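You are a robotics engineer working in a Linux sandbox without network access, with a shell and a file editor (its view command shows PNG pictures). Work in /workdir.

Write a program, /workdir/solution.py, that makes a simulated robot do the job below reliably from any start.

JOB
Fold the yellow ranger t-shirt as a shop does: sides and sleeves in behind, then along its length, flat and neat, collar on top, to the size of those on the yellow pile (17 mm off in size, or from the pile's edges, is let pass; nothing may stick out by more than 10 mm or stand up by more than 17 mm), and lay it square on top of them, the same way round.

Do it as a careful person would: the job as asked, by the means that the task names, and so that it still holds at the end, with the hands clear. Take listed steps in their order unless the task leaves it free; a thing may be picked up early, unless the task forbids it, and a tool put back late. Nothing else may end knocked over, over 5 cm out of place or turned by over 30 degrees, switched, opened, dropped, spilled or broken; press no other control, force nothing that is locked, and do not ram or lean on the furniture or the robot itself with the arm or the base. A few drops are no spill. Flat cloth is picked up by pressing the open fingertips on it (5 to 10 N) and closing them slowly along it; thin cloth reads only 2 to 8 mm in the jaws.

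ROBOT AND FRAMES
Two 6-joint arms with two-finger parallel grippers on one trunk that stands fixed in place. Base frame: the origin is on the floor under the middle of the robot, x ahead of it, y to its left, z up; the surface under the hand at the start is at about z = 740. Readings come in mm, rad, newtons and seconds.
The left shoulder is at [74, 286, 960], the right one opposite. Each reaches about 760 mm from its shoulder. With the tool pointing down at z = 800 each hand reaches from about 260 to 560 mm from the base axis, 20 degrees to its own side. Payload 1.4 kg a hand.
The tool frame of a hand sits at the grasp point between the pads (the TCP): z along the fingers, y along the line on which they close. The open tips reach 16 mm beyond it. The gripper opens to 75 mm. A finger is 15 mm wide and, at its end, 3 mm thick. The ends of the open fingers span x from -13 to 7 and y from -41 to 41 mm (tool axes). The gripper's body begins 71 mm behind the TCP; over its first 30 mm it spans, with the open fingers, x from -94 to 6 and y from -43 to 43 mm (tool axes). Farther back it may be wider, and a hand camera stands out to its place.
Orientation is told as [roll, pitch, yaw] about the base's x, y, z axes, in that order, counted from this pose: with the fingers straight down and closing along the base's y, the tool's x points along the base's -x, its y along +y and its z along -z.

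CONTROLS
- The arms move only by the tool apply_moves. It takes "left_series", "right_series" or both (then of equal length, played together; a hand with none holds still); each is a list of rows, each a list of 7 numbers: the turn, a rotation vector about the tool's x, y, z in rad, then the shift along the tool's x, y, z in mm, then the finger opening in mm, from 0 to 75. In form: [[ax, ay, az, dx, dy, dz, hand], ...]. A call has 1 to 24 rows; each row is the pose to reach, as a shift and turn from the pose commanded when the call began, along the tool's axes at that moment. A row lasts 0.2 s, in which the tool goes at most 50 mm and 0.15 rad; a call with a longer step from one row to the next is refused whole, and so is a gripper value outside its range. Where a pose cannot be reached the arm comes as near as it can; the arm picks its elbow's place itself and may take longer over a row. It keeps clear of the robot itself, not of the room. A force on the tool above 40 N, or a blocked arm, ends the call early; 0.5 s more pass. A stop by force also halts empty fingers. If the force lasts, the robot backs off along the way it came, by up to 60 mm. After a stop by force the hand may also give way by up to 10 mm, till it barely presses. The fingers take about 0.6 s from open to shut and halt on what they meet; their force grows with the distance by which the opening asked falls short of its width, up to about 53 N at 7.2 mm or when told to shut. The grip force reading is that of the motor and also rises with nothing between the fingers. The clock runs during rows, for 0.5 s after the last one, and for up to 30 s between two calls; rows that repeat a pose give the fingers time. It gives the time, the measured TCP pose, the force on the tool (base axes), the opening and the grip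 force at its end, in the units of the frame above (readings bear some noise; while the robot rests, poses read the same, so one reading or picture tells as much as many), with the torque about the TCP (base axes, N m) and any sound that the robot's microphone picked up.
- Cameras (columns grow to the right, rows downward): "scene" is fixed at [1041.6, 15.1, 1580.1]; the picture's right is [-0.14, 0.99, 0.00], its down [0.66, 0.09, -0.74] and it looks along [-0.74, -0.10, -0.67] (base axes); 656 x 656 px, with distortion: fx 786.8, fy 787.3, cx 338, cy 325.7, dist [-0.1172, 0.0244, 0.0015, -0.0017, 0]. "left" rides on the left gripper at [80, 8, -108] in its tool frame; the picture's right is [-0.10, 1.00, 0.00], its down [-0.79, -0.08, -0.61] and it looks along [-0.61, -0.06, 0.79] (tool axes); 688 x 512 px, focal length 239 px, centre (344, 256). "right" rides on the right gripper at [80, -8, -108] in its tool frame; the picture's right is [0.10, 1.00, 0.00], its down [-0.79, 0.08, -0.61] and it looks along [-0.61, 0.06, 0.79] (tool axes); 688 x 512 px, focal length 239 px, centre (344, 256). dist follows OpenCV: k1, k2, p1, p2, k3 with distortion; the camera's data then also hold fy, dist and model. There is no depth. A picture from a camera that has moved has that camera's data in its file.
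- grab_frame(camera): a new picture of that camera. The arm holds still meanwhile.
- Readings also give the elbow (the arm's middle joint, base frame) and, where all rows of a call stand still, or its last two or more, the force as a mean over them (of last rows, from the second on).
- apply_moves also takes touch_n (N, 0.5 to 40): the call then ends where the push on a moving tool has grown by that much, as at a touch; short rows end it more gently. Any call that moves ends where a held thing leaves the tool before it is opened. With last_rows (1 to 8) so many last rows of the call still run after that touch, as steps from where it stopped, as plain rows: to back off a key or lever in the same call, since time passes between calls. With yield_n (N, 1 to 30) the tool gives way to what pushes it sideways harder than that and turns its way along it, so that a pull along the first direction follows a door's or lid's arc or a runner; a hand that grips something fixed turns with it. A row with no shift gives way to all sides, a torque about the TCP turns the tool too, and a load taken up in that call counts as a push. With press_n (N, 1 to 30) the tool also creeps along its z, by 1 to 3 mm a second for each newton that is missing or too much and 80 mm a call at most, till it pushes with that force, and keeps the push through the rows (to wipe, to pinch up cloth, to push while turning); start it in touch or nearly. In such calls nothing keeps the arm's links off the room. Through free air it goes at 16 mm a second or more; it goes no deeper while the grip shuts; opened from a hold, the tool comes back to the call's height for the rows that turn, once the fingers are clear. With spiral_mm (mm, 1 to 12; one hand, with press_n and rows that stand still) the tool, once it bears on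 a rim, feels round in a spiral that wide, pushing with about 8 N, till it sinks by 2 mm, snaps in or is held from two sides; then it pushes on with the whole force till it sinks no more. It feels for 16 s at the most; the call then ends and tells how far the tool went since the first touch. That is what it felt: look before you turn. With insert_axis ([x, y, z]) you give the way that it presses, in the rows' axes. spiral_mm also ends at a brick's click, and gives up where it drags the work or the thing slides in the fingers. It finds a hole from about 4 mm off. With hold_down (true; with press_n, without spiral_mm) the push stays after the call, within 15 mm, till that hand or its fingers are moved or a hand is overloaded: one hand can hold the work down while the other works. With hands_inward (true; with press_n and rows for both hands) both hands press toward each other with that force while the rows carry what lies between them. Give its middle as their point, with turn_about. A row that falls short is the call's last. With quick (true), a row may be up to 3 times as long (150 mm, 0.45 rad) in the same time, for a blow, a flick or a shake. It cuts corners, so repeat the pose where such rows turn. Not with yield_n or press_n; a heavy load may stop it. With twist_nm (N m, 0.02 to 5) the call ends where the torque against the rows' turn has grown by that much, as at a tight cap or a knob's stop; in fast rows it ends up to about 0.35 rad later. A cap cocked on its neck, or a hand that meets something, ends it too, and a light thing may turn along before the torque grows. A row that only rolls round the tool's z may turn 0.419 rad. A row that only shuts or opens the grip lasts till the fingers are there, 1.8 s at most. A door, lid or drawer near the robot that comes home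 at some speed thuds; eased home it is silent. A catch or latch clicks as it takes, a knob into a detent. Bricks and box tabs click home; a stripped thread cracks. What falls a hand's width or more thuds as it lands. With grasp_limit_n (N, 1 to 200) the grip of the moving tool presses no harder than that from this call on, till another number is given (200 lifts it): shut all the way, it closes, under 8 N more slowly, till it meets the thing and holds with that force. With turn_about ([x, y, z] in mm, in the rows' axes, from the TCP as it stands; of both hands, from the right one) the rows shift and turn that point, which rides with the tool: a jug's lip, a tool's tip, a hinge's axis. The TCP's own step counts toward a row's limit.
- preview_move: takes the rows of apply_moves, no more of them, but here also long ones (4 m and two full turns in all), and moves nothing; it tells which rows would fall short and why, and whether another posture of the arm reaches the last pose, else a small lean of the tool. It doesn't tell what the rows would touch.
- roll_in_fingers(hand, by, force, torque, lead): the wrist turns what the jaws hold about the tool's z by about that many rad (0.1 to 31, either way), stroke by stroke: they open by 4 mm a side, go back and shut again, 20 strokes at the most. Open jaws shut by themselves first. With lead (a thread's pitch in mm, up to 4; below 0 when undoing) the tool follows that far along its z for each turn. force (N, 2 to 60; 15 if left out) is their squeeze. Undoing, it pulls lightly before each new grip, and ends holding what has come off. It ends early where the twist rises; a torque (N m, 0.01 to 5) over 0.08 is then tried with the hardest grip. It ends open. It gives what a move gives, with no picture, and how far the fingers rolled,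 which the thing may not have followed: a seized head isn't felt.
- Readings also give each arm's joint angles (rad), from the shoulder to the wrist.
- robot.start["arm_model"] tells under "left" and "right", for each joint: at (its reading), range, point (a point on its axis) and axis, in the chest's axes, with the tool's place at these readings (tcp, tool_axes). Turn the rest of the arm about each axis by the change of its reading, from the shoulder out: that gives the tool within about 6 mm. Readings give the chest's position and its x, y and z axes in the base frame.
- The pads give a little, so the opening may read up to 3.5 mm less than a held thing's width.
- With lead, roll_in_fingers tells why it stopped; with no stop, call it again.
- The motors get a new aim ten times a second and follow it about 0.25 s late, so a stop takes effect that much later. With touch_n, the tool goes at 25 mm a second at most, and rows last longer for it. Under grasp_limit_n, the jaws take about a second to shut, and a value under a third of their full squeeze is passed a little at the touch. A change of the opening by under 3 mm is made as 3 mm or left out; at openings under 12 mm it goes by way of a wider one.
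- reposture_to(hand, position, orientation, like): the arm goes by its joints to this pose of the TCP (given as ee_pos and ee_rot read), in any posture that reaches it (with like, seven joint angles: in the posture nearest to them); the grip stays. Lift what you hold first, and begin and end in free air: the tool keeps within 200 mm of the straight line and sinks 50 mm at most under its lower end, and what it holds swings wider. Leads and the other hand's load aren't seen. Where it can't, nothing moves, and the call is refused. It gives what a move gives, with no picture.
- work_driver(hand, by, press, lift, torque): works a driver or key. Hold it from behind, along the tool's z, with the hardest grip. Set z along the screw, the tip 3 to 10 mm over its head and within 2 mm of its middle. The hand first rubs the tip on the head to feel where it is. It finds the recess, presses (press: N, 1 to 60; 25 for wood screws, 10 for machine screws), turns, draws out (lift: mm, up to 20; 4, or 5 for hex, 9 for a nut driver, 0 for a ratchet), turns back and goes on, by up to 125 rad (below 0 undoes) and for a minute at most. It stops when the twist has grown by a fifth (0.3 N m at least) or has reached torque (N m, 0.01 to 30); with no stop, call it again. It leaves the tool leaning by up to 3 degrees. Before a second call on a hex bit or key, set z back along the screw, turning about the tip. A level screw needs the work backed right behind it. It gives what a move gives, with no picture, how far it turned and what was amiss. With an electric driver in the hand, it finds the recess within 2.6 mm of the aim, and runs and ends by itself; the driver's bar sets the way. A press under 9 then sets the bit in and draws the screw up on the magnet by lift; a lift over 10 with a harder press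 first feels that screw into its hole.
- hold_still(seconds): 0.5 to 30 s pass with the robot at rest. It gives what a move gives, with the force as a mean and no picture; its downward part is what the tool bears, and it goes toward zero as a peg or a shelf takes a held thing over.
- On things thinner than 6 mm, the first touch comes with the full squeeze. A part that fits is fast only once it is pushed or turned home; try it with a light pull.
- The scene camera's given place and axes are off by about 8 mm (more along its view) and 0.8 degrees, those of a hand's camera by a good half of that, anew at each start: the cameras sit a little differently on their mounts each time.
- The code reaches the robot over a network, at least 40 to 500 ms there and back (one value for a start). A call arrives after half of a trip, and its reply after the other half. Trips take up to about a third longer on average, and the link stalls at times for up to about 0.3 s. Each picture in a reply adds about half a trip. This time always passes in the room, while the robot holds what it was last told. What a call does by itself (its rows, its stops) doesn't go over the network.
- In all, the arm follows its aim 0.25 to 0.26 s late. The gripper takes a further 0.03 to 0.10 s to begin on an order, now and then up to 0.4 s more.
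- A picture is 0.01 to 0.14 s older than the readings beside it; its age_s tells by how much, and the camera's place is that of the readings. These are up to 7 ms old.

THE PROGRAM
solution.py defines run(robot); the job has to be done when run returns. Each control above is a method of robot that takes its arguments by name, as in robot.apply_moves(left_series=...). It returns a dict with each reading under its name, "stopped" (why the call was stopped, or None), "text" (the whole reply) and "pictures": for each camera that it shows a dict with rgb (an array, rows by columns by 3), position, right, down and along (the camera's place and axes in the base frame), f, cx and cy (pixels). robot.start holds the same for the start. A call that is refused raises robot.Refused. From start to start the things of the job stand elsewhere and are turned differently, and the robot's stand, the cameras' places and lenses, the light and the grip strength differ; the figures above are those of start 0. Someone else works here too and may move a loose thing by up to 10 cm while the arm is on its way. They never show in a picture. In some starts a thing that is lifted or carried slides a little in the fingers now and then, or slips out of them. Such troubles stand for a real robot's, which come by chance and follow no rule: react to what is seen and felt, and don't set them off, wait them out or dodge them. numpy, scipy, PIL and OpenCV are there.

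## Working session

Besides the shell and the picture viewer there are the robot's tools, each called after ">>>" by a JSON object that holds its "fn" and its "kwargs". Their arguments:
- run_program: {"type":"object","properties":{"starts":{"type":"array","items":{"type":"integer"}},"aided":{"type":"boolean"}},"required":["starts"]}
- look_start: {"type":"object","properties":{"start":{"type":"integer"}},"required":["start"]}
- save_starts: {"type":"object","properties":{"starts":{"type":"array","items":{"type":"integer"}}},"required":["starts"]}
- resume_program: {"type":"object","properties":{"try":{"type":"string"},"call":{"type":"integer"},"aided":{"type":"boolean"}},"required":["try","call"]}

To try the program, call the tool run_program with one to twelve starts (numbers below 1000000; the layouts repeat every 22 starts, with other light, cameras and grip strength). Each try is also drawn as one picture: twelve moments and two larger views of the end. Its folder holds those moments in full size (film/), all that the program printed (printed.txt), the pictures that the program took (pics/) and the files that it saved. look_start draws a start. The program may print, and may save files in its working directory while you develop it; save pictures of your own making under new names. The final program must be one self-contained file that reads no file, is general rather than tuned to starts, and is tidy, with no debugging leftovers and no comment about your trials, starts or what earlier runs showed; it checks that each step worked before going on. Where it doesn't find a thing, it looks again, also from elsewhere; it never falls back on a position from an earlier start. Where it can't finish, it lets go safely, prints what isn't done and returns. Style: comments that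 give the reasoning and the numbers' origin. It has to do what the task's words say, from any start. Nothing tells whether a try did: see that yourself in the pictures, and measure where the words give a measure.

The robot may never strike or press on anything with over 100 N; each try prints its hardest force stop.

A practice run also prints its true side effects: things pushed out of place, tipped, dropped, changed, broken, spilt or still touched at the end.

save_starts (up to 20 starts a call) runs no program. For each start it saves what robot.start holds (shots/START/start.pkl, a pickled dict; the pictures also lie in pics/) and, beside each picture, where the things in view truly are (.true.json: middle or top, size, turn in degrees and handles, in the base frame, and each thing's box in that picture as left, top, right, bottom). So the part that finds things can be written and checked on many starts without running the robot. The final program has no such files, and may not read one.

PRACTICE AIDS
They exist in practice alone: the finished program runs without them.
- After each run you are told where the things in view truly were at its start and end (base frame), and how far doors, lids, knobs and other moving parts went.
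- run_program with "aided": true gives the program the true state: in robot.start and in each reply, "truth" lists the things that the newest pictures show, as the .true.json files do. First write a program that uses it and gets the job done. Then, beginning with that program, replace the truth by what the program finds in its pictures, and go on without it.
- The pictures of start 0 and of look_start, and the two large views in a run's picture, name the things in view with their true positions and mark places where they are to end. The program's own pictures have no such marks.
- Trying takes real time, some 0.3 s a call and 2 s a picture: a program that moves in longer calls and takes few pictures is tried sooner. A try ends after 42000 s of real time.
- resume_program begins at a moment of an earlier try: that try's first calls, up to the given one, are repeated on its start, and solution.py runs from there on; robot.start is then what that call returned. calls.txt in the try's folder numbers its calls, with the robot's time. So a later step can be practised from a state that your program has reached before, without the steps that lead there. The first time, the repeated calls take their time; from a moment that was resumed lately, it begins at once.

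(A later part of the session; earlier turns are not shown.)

```bash
cd /workdir && cat src/d_job_037.py
```

```text
# ----------------------------------------------------------------------- job

class Job:
    def __init__(self, robot):
        self.rig = Rig(robot)
        self.first_views = [View(hand, robot.start['pictures'][hand.name]) for hand in self.rig.hands]
        self.pile, self.pile_top = None, PILE_TOP

    # ---- finding things

    def find_shirt(self):
        """Find the spread shirt, and calibrate both hands on it."""
        rig = self.rig
        guess = SPREAD.search(self.first_views, TABLE)[0].at(220, 0)
        for spot in (np.clip(guess, (380, -200), (540, 200)), (450, 0), (450, 200), (450, -200)):
            for hand in rig.hands:
                hand.recalibrate(NO_ERROR)
            views = [rig.look(hand, np.array(spot, float), rad(-75 * hand.side)) for hand in rig.hands]
            shirt, score = SPREAD.search(views, TABLE)
            D.say('search', shirt, score)  #dev
            if score < 0.5:
                continue
            shirt = calibrate(views, shirt)
            # Views from several sides and heights tell the joints' offsets apart.
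            for hand in rig.hands[::-1]:
                for a, b, yaw, distance in ((200, 0, 45, 440), (60, 120, 10, 270), (320, 150, -60, 270)):
                    views.append(rig.look(hand, shirt.at(a, b * hand.side), rad(yaw * hand.side), distance))
            shirt = calibrate(views, shirt)
            outlines = [view.outline(TABLE)[:2] for view in views]
            seen = SPREAD.fit(shirt, *map(np.vstack, zip(*outlines)), reach=())[1]
            # A view that disagrees means that the shirt was moved meanwhile.
            agree = min(SPREAD.agreement(shirt, *outline) for outline in outlines)
            D.say('shirt', shirt, 'seen', seen, 'agree', agree)  #dev
            if seen > 0.85 and agree > 0.6:
                self.shirt, self.views = shirt, views
                self.taken = shirt.world((SHIRT - [220, 0]) * 1.1 + [220, 0])
                return
        raise Failed('the spread shirt was not found')

    def find_pile(self, spot=None):
        """Find the pile, at first near a spot, and the way its collars point."""
        taken, z = self.taken, self.pile_top - 12
        if spot is None:
            spot = ON_PILE.search(self.first_views + self.views, z, [taken])[0].origin
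        for spot, yaw in ((spot, 0), (spot, -50), ((400, -450), 50), ((400, -650), 0)):
            view = self.rig.look(self.rig.right, np.array(spot, float), rad(yaw), 380, z)
            rough, score = ON_PILE.search([view], z, [taken])
            if score > 0.5 and norm(rough.origin - spot) > 40:
                view = self.rig.look(self.rig.right, rough.origin, rad(yaw), 380, z)
                rough, score = ON_PILE.search([view], z, [taken])
            frog = view.print_middle(rough.origin, self.pile_top)
            D.say('pile search', rough, score, frog)  #dev
            if score < 0.6 or frog is None:
                continue
            points, normals, _ = view.outline(z)
            near = (abs(rough.local(points)) < 140).all(1) & ((normals * (points - rough.origin)).sum(1) > 50)
            # The print lies 30 mm from the middle, away from the collar.
            pile = Oblong(points[near], normals[near], rough.angle)
            pile = Oblong(points[near], normals[near], bearing(pile.middle - frog))
            D.say('pile', pile, pile.local(frog).round())  #dev
            if (abs([pile.length, pile.width] - FOLDED) < 30).all():
                self.pile = pile
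                return
        raise Failed('the pile was not found')

    def cloth_seen(self, xy, z, yaw, reach):
        """Edge points and normals of the shirt round a place, from a new picture."""
        view = self.rig.look(self.rig.right, xy, yaw, 440, z)
        points, normals, _ = view.outline(z)
        off_pile = np.ones(len(points), bool)
        for height in (TABLE, (TABLE + PILE_TOP) / 2, PILE_TOP):
            q = self.pile.local(view.on_plane(view.edge, height)) - [FOLDED[0] / 2, 0]
            off_pile &= (abs(q) > FOLDED / 2 + 15).any(1)
        keep = off_pile & (norm(points - xy) < reach)
        return points[keep], normals[keep]

    # ---- folding

    def fold_line(self, side):
        """The least awkward grips on one side's fold line: their strain, side, and a station for each hand."""
        rig, shirt = self.rig, self.shirt
        total, grips = 0, {}
        # Each hand grips as near its end of the line, as square to it and as upright as it can.
        for hand, places in zip((rig.right, rig.left)[::side], ((40, 50, 60, 70), (380, 365, 350, 335))):
            options = []
            for a, twist, lean in product(places, rad([0, 15, 30]), rad(np.arange(-24, 41, 4))):
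                yaw = shirt.angle + side * twist
                k = np.r_[shirt.at(a, side * FOLD_LINE), TABLE, yaw, lean * unit(yaw)]
                beyond = -min(0, hand.slack(k), hand.clearance(moved(k, z=-25)))
                options.append((abs(a - places[0]) / 100 + twist + 2 * lean**2 + 20 * beyond, k))
            strain, grips[hand] = min(options, key=lambda option: option[0])
            total += strain
        return total, side, grips

    def pinch_up(self, grips, opening, anchor=np.zeros(2), least=2.4):
        """Pinch, and try again wider and harder with a hand that has too little in its jaws."""
        for more in range(4):
            self.rig.pinch(grips, opening + 3 * more, anchor, press=7 + more)
            grips = {hand: k for hand, k in grips.items() if hand.gap < least}
            if not grips:
                return
            self.rig.play({hand: [(hand.key, opening)] * 2 for hand in grips})
        raise Failed('the fingers got no hold of the cloth')

    def turn_over(self):
        """Pick the shirt up along one fold line and lay it down on its face: that side ends behind."""
        rig, shirt = self.rig, self.shirt
        _, side, grips = min(map(self.fold_line, (1, -1)))
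        self.side = side
        self.hem_hand, self.collar_hand = hem_hand, collar_hand = grips
        D.say('side', side, [(shirt.local(k[:2]).round(), np.degrees(k[3:]).round()) for k in grips.values()])  #dev
        aside = {hem_hand: side * shirt.v * rad(35), collar_hand: 0}
        rig.park(collar_hand)
        for hand, k in grips.items():
            rig.jump(hand, hand.station(k[:2], TABLE + 60, k[3], k[4:]))
            self.pinch_up({hand: k}, 46)
            if hand is hem_hand:
                # The near hand leans out of the way of the other arm.
                rig.go({hand: [hand.station(hand.key[:2], TABLE + 15, k[3], k[4:] + aside[hand])]})
        a_hem, a_collar = (shirt.local(k[:2])[0] for k in grips.values())
        half, middle = (a_collar - a_hem) / 2, (grips[hem_hand][:2] + grips[collar_hand][:2]) / 2
        # The shirt is laid across the table, where both hands reach all of it.
        pile_edge = max(self.pile.at(a, FOLDED[1] / 2)[1] for a in (0, FOLDED[0]))
        self.work_y = max(0, pile_edge + 272)
        angle = rad(80) * side
        laid = Frame(np.array([490, self.work_y + 5]) - 215 * unit(angle), angle)
        back, inward = side * laid.v, -side * shirt.v
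        end = laid.at(a_hem + half, 0) - back * (FOLD_LINE - 23)
        hang = end + 380 * back

        def both(steps):
            ways = {hem_hand: [], collar_hand: []}
            for xy, share, height in steps:
                yaw = shirt.angle + share * (angle - shirt.angle)
                for hand, end_a in ((hem_hand, -half), (collar_hand, half)):
                    lean = (grips[hand][4:] + aside[hand]) * (1 - share) * (hand is hem_hand)
                    ways[hand].append(hand.station(xy + end_a * unit(yaw), TABLE + height,
                                                   grips[hand][3] + yaw - shirt.angle, lean))
            return ways

        rig.go(both([(middle + 10 * inward, 0, 50), (middle + 40 * inward, 0.15, 180),
                     ((middle + hang) / 2 + 25 * inward, 0.55, 310), (hang, 1, 365)]), speed=170, dwell=2)
        D.say('held', hem_hand.gap, collar_hand.gap)  #dev
        rig.go(both([(hang + (end + 15 * back - hang) * s, 1, 10 + 310 * (1 - s)) for s in (.1, .25, .5, .75, 1)]
                    + [(end, 1, 3)]))
        rig.release(rig.hands, -back, sweep=12)
        self.shirt = laid

    def fold_second_side(self):
        """Fold the near side and its sleeve over the back, to the width of the pile's shirts."""
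        rig, side = self.rig, self.side
        points, normals = self.cloth_seen(self.shirt.at(215, 140 * side), TABLE + 2, self.shirt.angle - side * np.pi / 2, 400)
        D.name('S')  #dev
        open_half = side * self.shirt.local(points)[:, 1] > -45
        shirt, seen = SPREAD.fit(self.shirt, points[open_half], normals[open_half])
        q, n = shirt.local(points) * [1, side], shirt.local(normals + shirt.origin) * [1, side]
        first = [-np.median(q[(abs(q[:, 0] - a) < 50) & (n[:, 1] < -0.7) & (q[:, 1] < 0), 1]) for a in (70, 340)]
        sleeve = q[(abs(q[:, 0] - 340) < 60) & (q[:, 1] < 300)]
        tip = sleeve[sleeve[:, 1] > sleeve[:, 1].max() - 4].mean(0)
        D.say('after S', shirt, 'seen', seen, 'first', np.round(first), 'tip', tip.round())  #dev
        if seen < 0.3 or tip[1] < 215 or not all(65 < b < 120 for b in first):
            raise Failed('the shirt did not come to lie flat on its face')
        out = side * shirt.v
        folds = np.clip(FOLDED[1] - np.array(first) + [-1, 2], 84, 110)
        edges = {self.hem_hand: shirt.at(35, side * 166), self.collar_hand: shirt.at(tip[0] - 10, side * (tip[1] - 8))}
        held, yaws = {}, {self.hem_hand: shirt.angle, self.collar_hand: shirt.angle - side * np.pi}
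        rig.bring({hand: hand.station(edge - 10 * out, TABLE + 60, yaws[hand]) for hand, edge in edges.items()})
        for hand, edge in edges.items():
            offset = rig.view(hand).edge_beyond(edge, out, TABLE)
            D.say('edge', hand.name, offset)  #dev
            # No more than 30 mm of the edge go into the jaws: so short a piece springs flat again.
            held[hand] = edge + ((offset or 0) - 30) * out
            self.pinch_up({hand: hand.station(held[hand] + 20 * out, TABLE, yaws[hand], level=True)}, 40, -out, least=1.5)
        ways = {}
        for (hand, xy), fold, rest in zip(held.items(), folds, (4, 9)):
            a, b = shirt.local(xy) * [1, side]
            radius = b - fold
            ways[hand] = [hand.station(shirt.at(a, side * (fold + radius * np.cos(np.pi * s) + 4 * s)),
                                       TABLE + rest * s + (0.6 * radius + 8) * np.sin(np.pi * s), yaws[hand])
                          for s in np.linspace(0.2, 1, 8)]
        rig.go(ways, speed=120)
        rig.release(rig.hands, -out, sweep=22)
        self.shirt = shirt

    def measure_strip(self, expected):
        strip = Oblong(*self.cloth_seen(expected.at(215, 0), TABLE + 5, (expected.angle - rad(30)) % np.pi - rad(60), 300), expected.angle)
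        D.say('strip', strip, [(round(strip.side_at(a, 1)), round(strip.side_at(a, -1))) for a in (40, 215, 380)])  #dev
        return strip

    def swing_round(self):
        """Slide the strip round under two fingertips, till the collar points at the robot."""
        rig, side = self.rig, self.side
        strip = self.measure_strip(self.shirt)
        D.name('B')  #dev
        angle = rad(186) * side
        goal = np.array([460, max(38 + 7 * side, self.work_y - 22)])

        def ends(s, heights):
            now = Frame(strip.at(215, 0) * (1 - s) + goal * s, strip.angle + (angle - strip.angle) * s)
            stretch = 4 * min(4 * s, 1)
            collar, hem = self.collar_hand, self.hem_hand
            return {collar: collar.station(now.at(160 + stretch, 0), heights[collar], now.angle - side * np.pi,
                                           (0, -side * rad(15) * s)),
                    hem: hem.station(now.at(-180 - stretch, 0), heights[hem],
                                     strip.angle - side * np.pi / 2 + (angle - strip.angle) * 0.7 * s)}

        stations = ends(0, {self.collar_hand: TABLE + 6, self.hem_hand: TABLE + 2})
        rig.bring({hand: moved(k, z=60) for hand, k in stations.items()})
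        heights = rig.touch_down(stations, load=10, opening=13)
        steps = [ends(s, heights) for s in np.linspace(0.1, 1, 10)]
        rig.go({hand: [step[hand] for step in steps] for hand in rig.hands}, speed=120)
        rig.go({hand: [hand.station(hand.key[:2], hand.key[2] + 70, hand.key[3], hand.key[4:])] for hand in rig.hands})
        angle -= rad(10) * side
        self.shirt = Frame(goal - 215 * unit(angle), angle)

    def fold_in_half(self):
        """Take the shoulders and lay them over onto the hem."""
        rig = self.rig
        strip = self.measure_strip(self.shirt)
        D.name('R')  #dev
        ahead = wrap(strip.angle - np.pi)
        grabbed, inset, lift, pull, height, rest, tilt, sweep, dip, over, wider = D.var('H', (32, 16, 170, 85, 130, 18, 10, 22, 4, 12, 20))
        across = {hand: -hand.side * (np.clip(abs(strip.side_at(380, -hand.side)), strip.width / 2 - 8, 100) - inset) for hand in rig.hands}

        def station(hand, a, z, level=False, wider=0, tilt=0):
            # The hands stand side by side only if they lean apart.
            return hand.station(strip.at(a, across[hand] - wider * hand.side), z, ahead - hand.side * np.pi / 2,
                                hand.side * strip.v * rad(33) + strip.u * rad(tilt), level)

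        held, empty = {}, rig.hands
        rig.bring({hand: station(hand, 425, TABLE + 60, wider=20) for hand in rig.hands})
        # One fingertip lands on the shoulder, the other on the table, some 5 mm lower.
        # The hand's true tilt is known to a few degrees only, so further tries vary it.
        for dip, depth in ((dip, grabbed), (2, 42), (10, 36), (5, 48)):
            for hand in empty:
                offset = rig.view(hand).edge_beyond(strip.at(425, across[hand]), strip.u, TABLE + 2)
                D.say('edge', hand.name, offset)  #dev
                held[hand] = 425 + (offset or 0) - depth
            rig.pinch({hand: station(hand, held[hand] + 20, TABLE + 1, level=True, tilt=-dip) for hand in empty}, 40, -strip.u)
            empty = [hand for hand in empty if hand.gap < 1.5]
            if not empty:
                break
            rig.play({hand: [(hand.key, 40)] * 2 for hand in empty})
            rig.go({hand: [moved(hand.key, z=30), station(hand, 425, TABLE + 60, wider=20)] for hand in empty})
        else:
            raise Failed('the fingers got no hold of the shoulders')
        # Lifting draws the strip nearer, so that the hem comes well within reach.
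        rig.go({hand: [station(hand, a + da, TABLE + z, wider=wider) for da, z in (
            (0.3 * pull, 0.5 * lift), (pull, lift), (-60, (lift + height) / 2), (-130, height))] for hand, a in held.items()}, speed=120)
        drawn = [rig.view(hand).edge_beyond(strip.at(70, 0), -strip.u, TABLE, reach=90) for hand in rig.hands]
        D.name('halfH')  #dev
        D.say('drawn', drawn)  #dev
        hem = 70 - np.mean([x for x in drawn if x is not None] or [70 - pull - 0.4 * lift])
        ways = {}
        for hand, a in held.items():
            end = hem + 414 - over - a
            ways[hand] = [station(hand, a, TABLE + z, wider=wider, tilt=tilt * share) for a, z, share in (
                (end + 70, 0.75 * height, 0.3), (end + 15, 0.3 * height + 14, 0.8), (end, rest, 1))]
        rig.go(ways, speed=120)
        D.shot(rig, 'laid', 'scene')  #dev
        rig.release(rig.hands, -strip.u, sweep=sweep, opening=30)
        self.shirt = Frame(strip.at(hem + 220, 0), ahead)

    def measure_packet(self):
        packet = Oblong(*self.cloth_seen(self.shirt.at(110, 0), TABLE + 10, rad(30), 220), self.shirt.angle)
        D.say('packet', packet)  #dev
        return packet

    # ---- onto the pile

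    def carrying_ease(self, middle):
        """How well both hands reach the packet's collar corners on a pile with that middle."""
        nose = Frame(middle.at(-107, 0), middle.angle)
        return min(hand.ease([jaws(hand, nose, (172, b * hand.side), PILE_TOP + 10, 35) for b in (68, 120)]
                             + [jaws(hand, nose, (90, 62 * hand.side), PILE_TOP + 100)]) for hand in self.rig.hands)

    def choose_dock(self, home, left_limit):
        """The place for the pile's middle that both hands reach after the shortest and straightest push."""
        if self.carrying_ease(home) > 0.08:
            return home
        arcs = [(length + 1200 * slip**2 + 200 * swing**2, length, slip, swing) for length, slip, swing in product(
            range(40, 400, 20), rad(np.arange(-20, 21, 5)), rad(np.arange(-48, 49, 8))) if abs(swing) < length / 220]
        for _, length, slip, swing in sorted(arcs):
            dock = Frame(home.origin + length * perp(unit(home.angle + swing / 2 + slip)), home.angle + swing)
            if dock.origin[0] >= min(home.origin[0], 345) and dock.origin[1] < left_limit and self.carrying_ease(dock) > 0.14:
                return dock
        raise Failed('the pile cannot be brought within reach of both hands')

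    def push_pile(self, end):
        """Push the pile's middle sideways toward a frame, with both open fingers low on its side, and find it again."""
        rig, hand, start = self.rig, self.rig.right, Frame(self.pile.middle, self.pile.angle)
        swing = wrap(end.angle - start.angle)
        along, across = Frame(start.origin, start.angle + swing / 2).local(end.origin)
        face = -np.sign(across)
        # The fingers straddle the line on which the table's friction acts; it has a lever of some 80 mm against turning.
        a = np.clip((80**2 * swing + face * FOLDED[1] / 2 * along) / across - 8, -50, 35)

        def beside(way, share, gap=0, z=0):
            now, over = between(start, end, share), 0
            for _ in range(3):
                k = np.r_[now.at(a, face * (FOLDED[1] / 2 - 2 + gap + over)), TABLE + 3 + face + z,
                          now.angle + face * way[0], -face * now.v * way[1]]
                if face < 0:
                    k = hand.within_reach(k)
                # A hand that has to lean over a far pile meets its top edge first.
                over = 55 * max(0, face * k[4:] @ now.v)
            return moved(k, z=25 * abs(k[4:] @ now.u))

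        def reached(way):
            return list(takewhile(lambda share: hand.ease([beside(way, share)]) > -0.02, np.linspace(0, 1, 9)))

        # The fingers' straight edges face the pile as far as the wrist can turn. Their other
        # edges sweep out to the hand's body, so with those the hand leans well back.
        way = (np.pi / 2, 0)
        if face > 0 and max(reached(way), default=0) < min(1, 45 / abs(across)):
            way = (-np.pi / 2, rad(40))
        shares = reached(way)
        if len(shares) < 2:
            raise Failed("the pile's side is out of reach")
        D.say('PUSH', start, end, 'a', round(a), 'way', np.degrees(way), 'to', shares[-1], 'lean', np.degrees(beside(way, 0, 28)[4:]).round())  #dev
        rig.jump(hand, hand.within_reach(beside(way, 0, 28, 100)))
        rig.go({hand: [beside(way, 0, 28, 10)]}, opening=75, speed=100)
        rig.go({hand: [beside(way, 0, 28), beside(way, 0, 5)]}, speed=60)
        # The joints' friction leaves the tips up to a centimetre off in height, and the lowest shirt is only 21 mm thick.
        rise = 0.6 * np.clip((hand.key - hand.where())[2], -8, 8)
        rig.go({hand: [beside(way, share, 0, rise) for share in shares[1:]]}, speed=80)
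        rig.go({hand: [beside(way, shares[-1], 30, 8), hand.within_reach(beside(way, shares[-1], 35, 110))]})
        self.find_pile(between(start, end, shares[-1]).origin)
        D.piles('pushed')  #dev

    def bring_pile_near(self):
        """Where both hands cannot reach over the pile, push it nearer for the time being."""
        self.packet = self.measure_packet()
        D.name('H')  #dev
        self.taken = self.packet.world(np.array([(-20, 120), (240, 120), (240, -120), (-20, -120)]))
        self.find_pile(self.pile.middle)
        self.home = home = Frame(self.pile.middle, self.pile.angle)
        # The right hand needs 80 mm between the two to get low beside the packet.
        dock = self.choose_dock(home, self.packet.middle[1] - 270)
        D.say('DOCK', home, dock)  #dev
        if dock is not home:
            self.push_pile(dock)

    def grip_side(self, hand, packet, a):
        """Pinch all layers of one side of the packet; gives the place that is held."""
        rig, out = self.rig, hand.side * packet.v
        edge = packet.at(a, packet.side_at(a, hand.side))
        depth, dip, opening = D.var('G', (28, 14, 42))

        def station(xy, z):
            # One fingertip lands on the packet, the other on the table, a centimetre lower.
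            return hand.station(xy, z, packet.angle, -out * rad(dip), level=True)

        rig.jump(hand, station(edge, TABLE + 70))
        offset = rig.view(hand).edge_beyond(edge, out, TABLE + 3)
        held = edge + ((offset or 0) - depth) * out
        rig.pinch({hand: station(held + opening / 2 * out, TABLE + 4)}, opening, -out)
        D.say('AT', offset, packet.local(held).round(), packet.local(hand.where()[:2]).round())  #dev
        return packet.local(held + 4 * out)

    def lay_on_pile(self):
        """Hang the packet from its sides near the collar, and lay it down on the pile from the fold on."""
        rig, pile, packet = self.rig, self.pile, self.packet
        rig.park(rig.left)
        short, touch, rest, taut, ahead = D.var('T', (42, 10, 10, 3, 12))
        a, held = packet.length - short, {}
        for hand in rig.right, rig.left:
            held[hand] = self.grip_side(hand, packet, a) + [0, taut * hand.side]
        self.goal = goal = Frame(pile.at((pile.length - packet.length) / 2 + ahead, 0), pile.angle)

        def both(steps, lean=1):
            return {hand: [hand.within_reach(jaws(hand, between(packet, goal, share), place - [behind, 0], z, lean=lean))
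                           for share, behind, z in steps] for hand, place in held.items()}

        top = PILE_TOP + a + 18
        rig.go(both([(0, 0, TABLE + 30)], 0.5), speed=100)
        rig.go(both([(0, 30, TABLE + 110)]), speed=130); D.shot(rig, 'lift', 'scene')  #dev
        rig.go(both([(0, 80, top), (0.33, 100, top), (0.67, 115, top), (1, a - 45, top)]), speed=130, dwell=2)
        D.shot(rig, 'hang', 'scene'); D.say('held', rig.left.gap, rig.right.gap)  #dev
        rig.go(both([(1, (a - touch) * s, PILE_TOP + rest + 8 + (a - 15) * s) for s in (0.88, 0.7, 0.5, 0.25, 0.1)]), speed=100)
        miss = {hand: np.clip((hand.key - hand.where())[:3], -8, 8) for hand in rig.hands}
        rig.go({hand: [moved(k, 0.7 * miss[hand][:2], 0.5 * miss[hand][2])] for hand, (k,) in both([(1, 0, PILE_TOP + rest)]).items()}, speed=60)
        D.shot(rig, 'down', 'scene'); D.say('AT', *[(goal.local(h.where()[:2]) - held[h]).round() for h in rig.hands], *[round(h.where()[2] - PILE_TOP) for h in rig.hands])  #dev
        # The upper finger opens while the lower one stays, then that one is drawn out from under the edge.
        fix = {hand: hand.key - jaws(hand, goal, place, PILE_TOP + rest) for hand, place in held.items()}
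        rig.play({hand: [(fix[hand] + jaws(hand, goal, place, PILE_TOP + rest, width - 8), width) for width in (22, 38, 38)]
                  for hand, place in held.items()})
        rig.go({hand: [hand.within_reach(fix[hand] + jaws(hand, goal, place + [0, back * hand.side], PILE_TOP + rest + z, 30))
                       for back, z in ((20, 0), (45, 3), (55, 10), (60, 60))] for hand, place in held.items()}, speed=120)
        self.pile_top += 21

    def measure_placed(self, name):
        pile, z, hand = self.pile, PILE_TOP + 14, self.rig.right
        self.rig.look(hand, pile.middle, pile.angle + rad(75), 370, z)
        D.pics[-1][2].update(pile=dict(pile.__dict__), packet=dict(self.packet.__dict__)); D.name(name); D.rel()
        return self.goal

    def square_up(self):
        rig, hand, pile = self.rig, self.rig.right, self.pile
        placed = self.measure_placed('one')
        spots = [(a, -78) for a in (150, 85, 25)] + [(a, 78) for a in (25, 85, 150)]
        stations = [moved(hand.station(placed.at(a, b), PILE_TOP + 62, pile.angle), z=-60) for a, b in spots]
        rig.jump(hand, moved(stations[0], z=60))
        rig.go({hand: [moved(k, z=z) for k in stations for z in (50, 20, -4, 20, 50)]}, opening=14, speed=120)
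        self.measure_placed('pat')  #dev

    def put_pile_back(self):
        """Push the pile home again, in as many goes as the wrist needs."""
        for _ in range(4):
            if self.pile.local(self.home.origin)[1] > -15:
                break
            self.push_pile(self.home)
        self.measure_placed('end'); D.piles('end')  #dev


SCOOP_LEAN = rad(55)
INWARD = rad(55)


def jaws(hand, frame, place, z, opening=0, lean=1):
    """The station that points in at a packet's side, with its lower fingertip at a place in the frame."""
    k = np.r_[frame.at(*place), z, frame.angle, unit(frame.angle - hand.side * INWARD) * SCOOP_LEAN * lean]
    k[:3] -= hand.side * pose_of(k)[1][:, 1] * opening / 2
    return k


FOLD_LINE = 100


def run(robot):
    D.V = D.start // 22
    try:
        job, done = D.resume(robot)
        if job: job.pile_top = getattr(job, 'pile_top', PILE_TOP)
        else:
            job = Job(robot)
            job.find_shirt()
            job.find_pile()
        for step in STEPS[done:]:
            D.save(job, step)
            if step == D.var('STOP', 0):
                job.measure_packet(); D.name('H')
                break
            getattr(job, step)()
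    except Exception as e:
        D.say(traceback.format_exc()); print('EXC', str(e)[:80])
```

```bash
cd /workdir && cat src/c_rig.py src/lab.py src/dev.py
```

```text
# -------------------------------------------------------------------- motion

class Hand:
    """One arm: its latest readings, its errors, and the station it was last sent to."""

    def __init__(self, name, start):
        self.name, self.side, self.error = name, SIDE[name], NO_ERROR
        self.read(start)
        p, R = self.reading
        place, axes = camera_pose(start['pictures'][name])
        self.mount = (R.T @ (place - p), R.T @ axes)
        self.key, self.opening = station_of(p, R), 75.0

    def read(self, reply):
        self.reading = (np.array(reply[self.name + '_ee_pos'], float),
                        Rotation.from_euler('xyz', reply[self.name + '_ee_rot']).as_matrix() @ STRAIGHT_DOWN)
        self.gap = reply[self.name + '_finger_gap']

    def true_pose(self, p, R):
        return displaced(p, R, *posture(self.name, p, R)[2:], self.error)

    def command(self, k):
        """The pose to ask for, so that the hand truly gets to the station."""
        p, R = pose_of(k)
        return displaced(p, R, *posture(self.name, p, R)[2:], -self.error)

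    def recalibrate(self, error):
        asked = self.command(self.key)
        self.error = error
        self.key = station_of(*self.true_pose(*asked), self.key[3])

    def where(self):
        return station_of(*self.true_pose(*self.reading), self.key[3])

    def joints(self, k):
        """The joint readings at a station, as the robot counts them."""
        q = posture(self.name, *self.command(k))[1]
        return [-self.side * q[0], q[1], 0.0, q[2], q[3], np.pi / 2 + self.side * q[4], -self.side * q[5]]

    def slack(self, k):
        """How far a station is inside the arm's limits, about in rad; negative if outside."""
        stretch, q, _, _ = posture(self.name, *self.command(k))
        return min((502 - stretch) / 200, q[1] + 1.4, 2.95 - q[2], 1.48 - abs(q[3]), 1.98 - abs(q[5]))

    def clearance(self, k):
        """How far the camera and the wrist stay from the beam that carries the arms, on slack's scale."""
        p, R = self.command(k)
        return min(norm(np.maximum((p + R @ point)[[0, 2]] - BEAM_EDGE, 0)) - radius
                   for point, radius in ((self.mount[0], 32), (WRIST, 58))) / 200

    def ease(self, stations):
        return min(min(self.slack(k), self.clearance(k)) for k in stations)

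    def pressing(self, k, force):
        """The station to ask for, so that the soft arm stands at k while it pushes with a force."""
        p, R = pose_of(k)
        axes, points = posture(self.name, p, R)[2:]
        gives = np.cross(axes, k[:3] - points) @ force / STIFFNESS
        for axis, point, give in zip(axes[::-1], points[::-1], gives[::-1]):
            p, R = point + turn(give * axis) @ (p - point), turn(give * axis) @ R
        return station_of(p, R, k[3])

    def first_in_reach(self, stations):
        tried = []
        for k in stations:
            tried.append((self.slack(k), k))
            if tried[-1][0] >= 0:
                break
        return max(tried, key=lambda t: t[0])[1]

    def outward(self, xy):
        return unit(bearing(xy - BASE[self.name]))

    def station(self, xy, z, yaw, lean=(0, 0), level=False):
        """The station with the least extra lean, outward or inward, that brings it into reach.

        With level, the hand leans only about its closing line, so that both tips
        stay at one height, as a pinch needs."""
        out = self.outward(np.array(xy))
        if level:
            out = unit(yaw) * np.sign(unit(yaw) @ out)
        return self.first_in_reach(np.r_[xy, z, yaw, lean + extra * out]
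                                   for extra in sorted(np.arange(-0.6, 0.8 if level else 1.1, 0.04), key=abs))

    def within_reach(self, k):
        return self.station(k[:2], k[2], k[3], k[4:])


class Rig:
    """Both arms, moved from station to station."""

    def __init__(self, robot):
        self.robot = robot
        self.left, self.right = self.hands = [Hand(name, robot.start) for name in HANDS]
        self.reply = robot.start  #dev

    def other(self, hand):
        return self.left if hand is self.right else self.right

    def take_in(self, reply):
        for hand in self.hands:
            hand.read(reply)
        self.reply = reply  #dev
        return reply

    def jump(self, hand, k):
        """Go by the joints through free air, or straight if the robot finds no such way."""
        if hand.slack(k) < -0.1:
            D.say('UNREACHABLE', hand.name, k.round(2), hand.slack(k))  #dev
            raise Failed('the %s hand cannot reach its place' % hand.name)
        p, R = hand.command(k)
        try:
            # The hand's errors hold only for the posture that they were measured in.
            self.take_in(self.robot.reposture_to(
                hand=hand.name, position=p.tolist(), like=[float(q) for q in hand.joints(k)],
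                orientation=Rotation.from_matrix(R @ STRAIGHT_DOWN).as_euler('xyz').tolist()))
            hand.key = k.copy()
            D.note(self, [hand])  #dev
            if norm(np.array(self.reply[hand.name + '_joint angles']) - hand.joints(k)) > 0.3: D.say('POSTURE', self.reply[hand.name + '_joint angles'], np.round(hand.joints(k), 2))  #dev
        except self.robot.Refused as e:
            D.say('REFUSED jump', hand.name, k.round(2), hand.slack(k), e)  #dev
            self.go({hand: [k]})

    def bring(self, stations):
        """Bring both hands to their stations after a look, the looking hand first, as it is in the other's way."""
        for hand in self.right, self.left:
            self.jump(hand, stations[hand])

    def play(self, rows, **options):
        """Run rows of (station, opening) for each hand; False if the robot stopped them."""
        count = len(next(iter(rows.values())))
        for first in range(0, count, 24):
            series = {}
            for hand, path in rows.items():
                p0, R0 = hand.command(hand.key)
                poses = [(*hand.command(k), opening) for k, opening in path[first:first + 24]]
                series[hand.name + '_series'] = [
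                    [*turn_vector(R0.T @ R).tolist(), *(R0.T @ (p - p0)).tolist(), float(opening)]
                    for p, R, opening in poses]
                if min(hand.slack(k) for k, _ in path[first:first + 24:2]) < -0.04: D.bad(hand, path)  #dev
            reply = self.take_in(self.robot.apply_moves(**series, **options))
            if 'press_n' in options and not hasattr(D, 'seen'): D.seen = 1; open('reply.txt', 'w').write(reply['text'])  #dev
            row = re.search(r'row (\d+)', reply['stopped'] or '')
            last = min(count, first + (int(row.group(1)) if row else 24)) - 1
            for hand, path in rows.items():
                hand.key, hand.opening = path[last][0].copy(), path[last][1]
            D.note(self, rows)  #dev
            astray = [hand for hand in rows if reply['stopped'] or (
                hand.name + ' hand out of reach' in reply['text'] and norm((hand.where() - hand.key)[:3]) > 15)]
            for hand in astray:
                hand.key = hand.where()
            # Cloth that settles in the jaws is also reported as lost, so then the
            # move goes on, and the caller checks the grip afterwards.
            if reply['stopped'] and ('left the tool' not in reply['stopped'] or options):
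                return False
            if reply['stopped'] or (astray and last < count - 1):
                return self.go({hand: [k for k, _ in path[last + (not reply['stopped']):]] for hand, path in rows.items()},
                               opening={hand: path[-1][1] for hand, path in rows.items()}, **options)
        return True

    def go(self, ways, speed=150, opening=None, dwell=0, **options):
        """Move through each hand's list of stations, all hands in step."""
        ways = {hand: np.array([hand.key, *way]) for hand, way in ways.items()}
        need = 1e-3
        for way in ways.values():
            poses = [pose_of(k) for k in way]
            # A row lasts 0.2 s and may go 50 mm and 0.15 rad; a margin is kept.
            need = np.maximum(need, [max(norm(q - p) / min(0.2 * speed, 40), norm(turn_vector(R.T @ S)) / 0.12)
                                     for (p, R), (q, S) in zip(poses, poses[1:])])
        marks = np.r_[0, np.cumsum(need)]
        times = np.r_[np.linspace(0, marks[-1], int(np.ceil(marks[-1])) + 1)[1:], [marks[-1]] * dwell]
        rows = {}
        for hand, way in ways.items():
            width = hand.opening if opening is None else opening[hand] if isinstance(opening, dict) else opening
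            rows[hand] = [(np.array([np.interp(t, marks, x) for x in way.T]), width) for t in times]
        return self.play(rows, **options)

    def park(self, hand):
        """High up and to its own side, out of the other hand's way and view."""
        k = hand.station((300, 430 * hand.side), 1010, rad(-30 * hand.side))
        if norm((hand.key - k)[:3]) > 40:
            self.jump(hand, k)

    def view(self, hand):
        reply = self.robot.grab_frame(camera=hand.name)
        D.keep(self, hand, reply)  #dev
        return View(hand, reply['pictures'][hand.name])

    def look(self, hand, xy, yaw, distance=440, z=TABLE, alone=True):
        """A picture of a place from as nearly straight above as the arm reaches."""
        if alone:
            self.park(self.other(hand))
        # The middle of the part of the picture that the fingers leave free.
        sight = np.array([-np.sin(rad(11)), 0, np.cos(rad(11))])

        def aimed(tilt):
            k = np.r_[0, 0, 0, yaw, tilt * hand.outward(xy) - rad(11) * unit(yaw)]
            p, R = pose_of(k)
            k[:3] = np.r_[xy, z] - distance * R @ sight - R @ hand.mount[0] - p
            return k

        self.jump(hand, hand.first_in_reach(map(aimed, sorted(np.arange(-0.4, 1.0, 0.04), key=abs))))
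        if hand.opening < 75:
            self.play({hand: [(hand.key, 75.0)] * 2})
        return self.view(hand)

    def pinch(self, grips, opening, anchor=np.zeros(2), press=7, step=0):
        """Press the open tips on the cloth at the stations, from above, and gather the cloth between them.

        The finger on the side of anchor stays where it is while the other comes to it.
        Two hands pinch together only as mirror images, as they share the push's axis."""
        self.go({hand: [moved(k, z=30), moved(k, z=12)] for hand, k in grips.items()}, opening=opening)
        # Most of what the joints' friction leaves over is taken out on the last stretch.
        low = {}
        for hand, k in grips.items():
            miss = np.clip((hand.key - hand.where())[:3], -10, 10)
            low[hand] = moved(k, 0.8 * miss[:2], 3 + 0.5 * miss[2])
        self.go({hand: [k] for hand, k in low.items()})
        # A leaning hand skids along its lean as the soft joints give, so it pushes against that.
        axes = {hand: np.r_[-0.7 * k[4:], -1] for hand, k in low.items()}
        axis = np.mean([hand.command(k)[1].T @ axes[hand] for hand, k in low.items()], 0)
        push = dict(press_n=press, insert_axis=(axis / norm(axis)).tolist())
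        self.play({hand: [(k, opening)] * 3 for hand, k in low.items()}, **push)
        # Steps of 7 mm close slowly; under 12 mm the gripper can only be shut outright.
        # The tiny shuffle keeps the tool moving, so that the push is kept up.
        widths = [*np.linspace(opening, 13, round((opening - 13) / 7) + 1)[1:], 0, 0]
        if step:
            widths = [*np.linspace(opening, 13, round((opening - 13) / 5) + 1)[1:], 0, 0]

        def closing(k, i, width):
            # With a step between the tips, the hand rolls so that both stay down as they near each other.
            roll = np.arctan2(step, max(width, 16)) - np.arctan2(step, opening)
            return k + np.r_[anchor * (opening - width) / 2 + 0.7 * (i % 2 == 0) * unit(k[3]), 0, 0, anchor * roll], width

        D.zs = [round(hand.where()[2]) for hand in grips]  #dev
        pressed = self.play({hand: [closing(k, i, width) for i, width in enumerate(widths)] for hand, k in low.items()}, **push)
        D.zs += [round(hand.where()[2]) for hand in grips]  #dev
        if not pressed or max(hand.gap for hand in grips) > 12:
            self.play({hand: [(hand.key, 0)] * 2 for hand in grips})
        # The push has sunk the commanded pose by some 30 mm, the arm being soft.
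        self.go({hand: [moved(hand.key, -36 * axis[:2], 36) if pressed else moved(hand.key, z=8)]
                 for hand, axis in axes.items()})
        for hand, axis in axes.items():
            if pressed:
                hand.key[:3] += (hand.key[2] - hand.where()[2] - 4) * axis
            D.say('PINCH', hand.name, 'op', opening, 'gap', hand.gap)  #dev

    def touch_down(self, stations, load, opening, depth=22):
        """Sink past the expected touch, then ease back to load mm beyond it; gives that height."""
        self.go({hand: [moved(k, z=10)] for hand, k in stations.items()}, opening=opening)
        self.go({hand: [moved(k, z=-depth)] for hand, k in stations.items()}, speed=45)
        heights = {hand: hand.where()[2] - load for hand in stations}
        self.go({hand: [moved(k, z=heights[hand] - k[2])] for hand, k in stations.items()})
        return heights

    def skim(self, hand, start, end):
        """Slide a leaning fingertip forward just over the table, on which it would dig in.

        The joints' friction lets the hand wander by 5 mm, so its height is put right step by step."""
        share, rise = 0, 6
        for _ in range(14):
            k = start + share * (end - start)
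            free = self.go({hand: [moved(k, z=rise)]}, speed=60, **(dict(touch_n=12) if share else {}))
            miss = k[2] - hand.where()[2]
            if not free:
                start, end, rise = moved(start, z=0.5), moved(end, z=0.5), max(rise + 2, 6)
                self.go({hand: [moved(hand.key, z=8)]})
            elif share == 1:
                return
            elif share or miss < 1:
                share, rise = min(1, share + 0.2), rise + 0.8 * min(miss, 2) - 2 * (share == 0)
            else:
                rise += 2
        raise Failed('the finger did not get under the shirt')

    def release(self, hands, away, sweep, opening=28):
        """Let pinched cloth go so that its standing ridge falls over toward away.

        The finger on that side opens while the other stays; then that one strokes the ridge over."""
        rows = {}
        for hand in hands:
            side = pose_of(hand.key)[1][:, 1]
            side = side * np.sign(side[:2] @ away)
            side[2] = max(side[2], 0)
            rows[hand] = [(moved(hand.key, side[:2] * width / 2, side[2] * width / 2), width)
                          for width in (opening / 2, opening)]
        self.play(rows)
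        self.go({hand: [hand.station(hand.key[:2] + away * sweep * share, hand.key[2] + rise, hand.key[3], hand.key[4:])
                        for share, rise in ((0.5, 5), (1, 10), (1, 40), (0.5, 80))] for hand in hands}, speed=130)


STEPS[4:]=['lab']
LAB=[(28,14,0,7),(42,6,0,7),(42,12,0,7),(42,0,8,7),(42,0,13,7),(42,12,0,12)]
def jaws(hand, frame, place, z, opening=0, lean=1):
    k = np.r_[frame.at(*place), z, frame.angle, unit(frame.angle - hand.side * INWARD) * SCOOP_LEAN * lean]
    k[:3] -= hand.side * pose_of(k)[1][:, 1] * opening / 2
    return k
def lab(self):
    rig=self.rig; packet=self.packet=self.measure_packet(); D.name('H'); A=150
    def grip(hand,v):
        depth,dip,step,press=LAB[v]; opening=depth+13; out=hand.side*packet.v; edge=packet.at(A,packet.side_at(A,hand.side))
        dip=rad(dip)+np.arctan2(step,opening)
        far=hand.station(edge-(depth+15)*out,TABLE+20,packet.angle,-out*dip,level=True); st=lambda xy,z: np.r_[xy,z,far[3:]]
        rig.jump(hand,st(edge,TABLE+70))
        off=rig.view(hand).edge_beyond(edge,out,TABLE+3); edge=edge+(off or 0)*out; held=edge-depth*out
        rig.pinch({hand:st(held+opening/2*out,TABLE+4)},opening,-out,press,step); gap=hand.gap
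        place=packet.local(held+4*out)
        rig.go({hand:[hand.within_reach(jaws(hand,packet,place,TABLE+z,lean=l)) for z,l in((25,0.5),(60,0.9))]},speed=100)
        rig.jump(hand,hand.key)
        seen=rig.view(hand).edge_beyond(edge,out,TABLE+2,reach=45); D.pics[-1]=('chk%s%d'%(hand.name[0],v),)+D.pics[-1][1:]; D.pics[-1][2].update(edge=edge,out=out)
        c=np.array(D.truth['own_corners'][:2]); c=c[np.argmax(c[:,:2]@out)]
        D.say('LAB',hand.name[0],v,'gap',gap,hand.gap,'z',D.zs,'hemz',c[2],'hema',round(packet.local(c[:2])[0]),'seen',seen and round(seen),'off',off and round(off),'lean',np.degrees(far[4:]).round())
        rig.go({hand:[hand.within_reach(jaws(hand,packet,place,TABLE+10))]},speed=100)
        return place,c[2]>768
    def let(held,frame):
        rig.play({hand:[(hand.key+jaws(hand,frame,place,0,w-8)-jaws(hand,frame,place,0),w) for w in(22,38,38)] for hand,place in held.items()})
        rig.go({hand:[hand.within_reach(jaws(hand,frame,place+[0,back*hand.side],TABLE+10+z,30)) for back,z in((20,0),(50,3),(60,10),(65,60))] for hand,place in held.items()},speed=120)
    rig.park(rig.left); n=D.V
    for i in range(2):
        for hand in rig.right,rig.left:
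            let({hand:grip(hand,(n+i*3+(hand is rig.left))%6)[0]},packet)
    held={}
    for hand in rig.right,rig.left:
        for i in range(2):
            place,ok=grip(hand,1+(n+2*i+3*(hand is rig.left))%5)
            if ok or i: break
            let({hand:place},packet)
        held[hand]=place+[0,3*hand.side]
    both=lambda steps:{hand:[hand.within_reach(jaws(hand,packet,place-[behind,0],z)) for behind,z in steps] for hand,place in held.items()}
    rig.go(both([(0,TABLE+30),(30,TABLE+110),(A-45,TABLE+A+40)]),speed=130,dwell=3); D.shot(rig,'hang','scene')
    rig.go(both([((A-10)*s,TABLE+18+(A-15)*s) for s in(0.88,0.7,0.5,0.25,0.1)]+[(0,TABLE+10)]),speed=100); D.shot(rig,'down','scene')
    let(held,packet)
    D.say(self.measure_packet()); D.name('one')
Job.lab=lab
import os, pickle, time, sys, traceback
class Dev:
    def __init__(s):
        s.log=open('log.txt','w'); s.t0=time.time(); s.pics=[]; s.t=0; s.truth=None; s.pile=None; s.P={}
        m=re.search(r'start(\d+)',os.getcwd()); s.start=int(m.group(1)) if m else -1
    def say(s,*a): print('%5.1f w%4d'%(s.t,time.time()-s.t0),*a,file=s.log,flush=True)
    def who(s):
        n=[]; f=sys._getframe(2)
        while f and len(n)<2:
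            if f.f_code.co_name not in('play','go','view','note','keep','<listcomp>','look'): n.append(f.f_code.co_name)
            f=f.f_back
        return '/'.join(n[::-1])
    def note(s,rig,hs):
        r=rig.reply; s.t=r['t']; f=lambda a:','.join('%d'%x for x in np.round(a))
        s.say(s.who(),'|',' | '.join('%s %s e %s F %s g %.1f'%(h.name[0],f(h.where()[:3]),f((h.where()-h.key)[:3]),f(r[h.name+'_wrist_force']),h.gap) for h in hs),(r['stopped'] or '')[:70],[l[:110] for l in r['text'].split('\n') if 'short' in l or 'sound' in l] or '')
    def keep(s,rig,hand,r,name=None,cam=None):
        cam=cam or hand.name; p=dict(r['pictures'][cam]); name=name or s.who().split('/')[-1]
        p['raw']={k:v for k,v in p.items() if k!='rgb'}; p['error']=hand.error.copy(); p['mount']=hand.mount; p['truth']=r.get('truth'); p['key']=hand.key.copy()
        if cam!='scene':
            v=View.__new__(View); v.hand=hand; v.focal=p['f']; c,A=camera_pose(p); R=A@hand.mount[1].T; v.tool=(c-R@hand.mount[0],R); v.joints=posture(hand.name,*v.tool)[2:]
            c,A,f=v.camera(); p.update(position=c,right=A[:,0],down=A[:,1],along=A[:,2],f=f)
        s.pics.append((name,cam,p)); pickle.dump(s.pics,open('pics.pkl','wb'))
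        for t in r.get('truth') or []:
            if 'ranger' in t['name']: s.truth=t
            if 'folded' in t['name'] and t['centre'][2]>785: s.pile=t
            if 'folded' in t['name']: s.P[int((t['centre'][2]-740)//21)]=t
    def shot(s,rig,name,*cams):
        for c in cams: s.keep(rig,rig.left if c=='left' else rig.right,rig.robot.grab_frame(camera=c),name,c)
        s.tell(name)
    def name(s,name):
        if name=='H': s.piles('home')
        s.pics[-1]=(name,)+s.pics[-1][1:]; pickle.dump(s.pics,open('pics.pkl','wb')); s.tell(name)
    def tell(s,name):
        t=s.truth; f=lambda a:str(np.array(a).astype(int).tolist()).replace(' ','')
        if t: s.say('TRUE',name,'top',t['top_z'],'c',f(t['centre']),'own',f(t['own_corners']),'neck',f(t['neck']),'hd',s.heading(t),'sides',f(s.sides(t)),'cor',f(np.array(t['corners'])[:,:2]),'pile',s.pile and (f(s.pile['centre']),s.pile['yaw']+90))
    def sides(s,t):
        c=np.array(t['corners'])[:,:2]; c=np.roll(c,-int(np.argmin(c.sum(1))),0); return norm(np.roll(c,-1,0)-c)
    def heading(s,t):
        c=np.array(t['corners'])[:,:2]; e=np.roll(c,-1,0)-c; return round(np.degrees(np.angle(((e[:,0]+1j*e[:,1])**4).sum())/4),1)
    def bad(s,hand,path):
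        k=min((k for k,_ in path),key=hand.slack); st,q,_,_=posture(hand.name,*hand.command(k)); v=[(502-st)/200,q[1]+1.4,2.95-q[2],1.48-abs(q[3]),1.98-abs(q[5])]
        s.say('PATH slack',hand.name[0],round(min(v),2),'s2346'[int(np.argmin(v))],k[:3].round(),np.degrees(k[3:]).round())
    def rear(s,rig,Q=None,plan=None):
        if s.truth is None: s.pile={'centre':[0,0],'yaw':0}; return plan
        t=s.truth; h=np.array(t['own_corners'])[:2,:2]; f=Frame((h.mean(0)+np.array(t['neck'][:2]))/2,bearing(h[0]-h[1]))
        if Q is not None: s.q=f.local(Q)
        return f.world(s.q)
    K=0.35
    def true_pile(s): return Frame(Frame(s.pile['centre'][:2],rad(s.pile['yaw']+90)).at(-111,0),rad(s.pile['yaw']+90))
    def true_packet(s,near):
        c=np.array(s.truth['corners'])[:,:2]; h=rad(s.heading(s.truth)); h=near+wrap(4*(h-near))/4; f=Frame((0,0),h); q=f.local(c); a=np.sort(q[:,0]); b=np.sort(q[:,1])
        return Frame(f.at(a[:2].mean(),b.mean()),h),a[2:].mean()-a[:2].mean(),b[2:].mean()-b[:2].mean()
    def piles(s,name):
        if len(s.P)<3: return
        f=Frame(s.P[0]['centre'][:2],rad(s.P[0]['yaw']+90)); s.say('PILE',name,f,*[(*f.local(np.array(s.P[i]['centre'][:2])).round().astype(int).tolist(),int(s.P[i]['yaw']-s.P[0]['yaw'])) for i in(1,2)])
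    def rel(s):
        if s.truth is None: return
        N=s.true_pile(); t,l,w=s.true_packet(N.angle); s.say('REL nose',N.local(t.origin).round(),'neck',N.local(np.array(s.truth['neck'][:2])).round(),'turn',round(np.degrees(t.angle-N.angle),1),'size',round(l),round(w),'top',s.truth['top_z'])
    def pick(s,*a): return a[s.V%len(a)]
    def save(s,job,step):
        F=lambda f:(type(f).__name__,dict(f.__dict__)); d={k:(('F',)+F(v) if isinstance(v,Frame) else ('H',v.name) if isinstance(v,Hand) else ('V',v)) for k,v in job.__dict__.items() if k not in('rig','views','first_views')}
        pickle.dump((d,[dict(h.__dict__) for h in job.rig.hands],s.t),open('state_%s.pkl'%step,'wb')); s.say('STATE',step)
    def resume(s,robot):
        t0=robot.start['t']
        if t0<5: return None,0
        import glob
        f=[f for f in sorted(glob.glob('/workdir/runs/*_start%d/state_*.pkl'%s.start)) if abs(pickle.load(open(f,'rb'))[2]-t0)<0.06][0]; s.say('RESUMED',f); s.t=t0
        d,hs,t=pickle.load(open(f,'rb')); job=Job.__new__(Job); rig=job.rig=Rig.__new__(Rig); rig.robot=robot; rig.reply=robot.start; rig.hands=[]
        for x in hs: h=Hand.__new__(Hand); h.__dict__=x; rig.hands.append(h)
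        rig.left,rig.right=rig.hands; job.views=job.first_views=[]; s.V=int(re.search(r'(\d+)_start',os.getcwd()).group(1))-BASE_RUN
        for k,v in d.items():
            if v[0]=='F': C=globals()[v[1]]; x=C.__new__(C); x.__dict__=v[2]
            else: x=getattr(rig,v[1]) if v[0]=='H' else v[1]
            setattr(job,k,x)
        step=f.split('state_')[1][:-4]
        return job,STEPS.index('bring_pile_near' if step=='lay_on_pile' and not hasattr(job,'home') else step)
    def var(s,name,default):
        v=VARS.get(name); v=default if v is None else v[s.V%len(v)]
        if name in VARS and name not in('STOP','Y','U'): s.say('VAR',name,v)
        return v
VARS={}; BASE_RUN=0; STEPS=['turn_over','fold_second_side','swing_round','fold_in_half','bring_pile_near','lay_on_pile','square_up','put_pile_back']
D=Dev()
```

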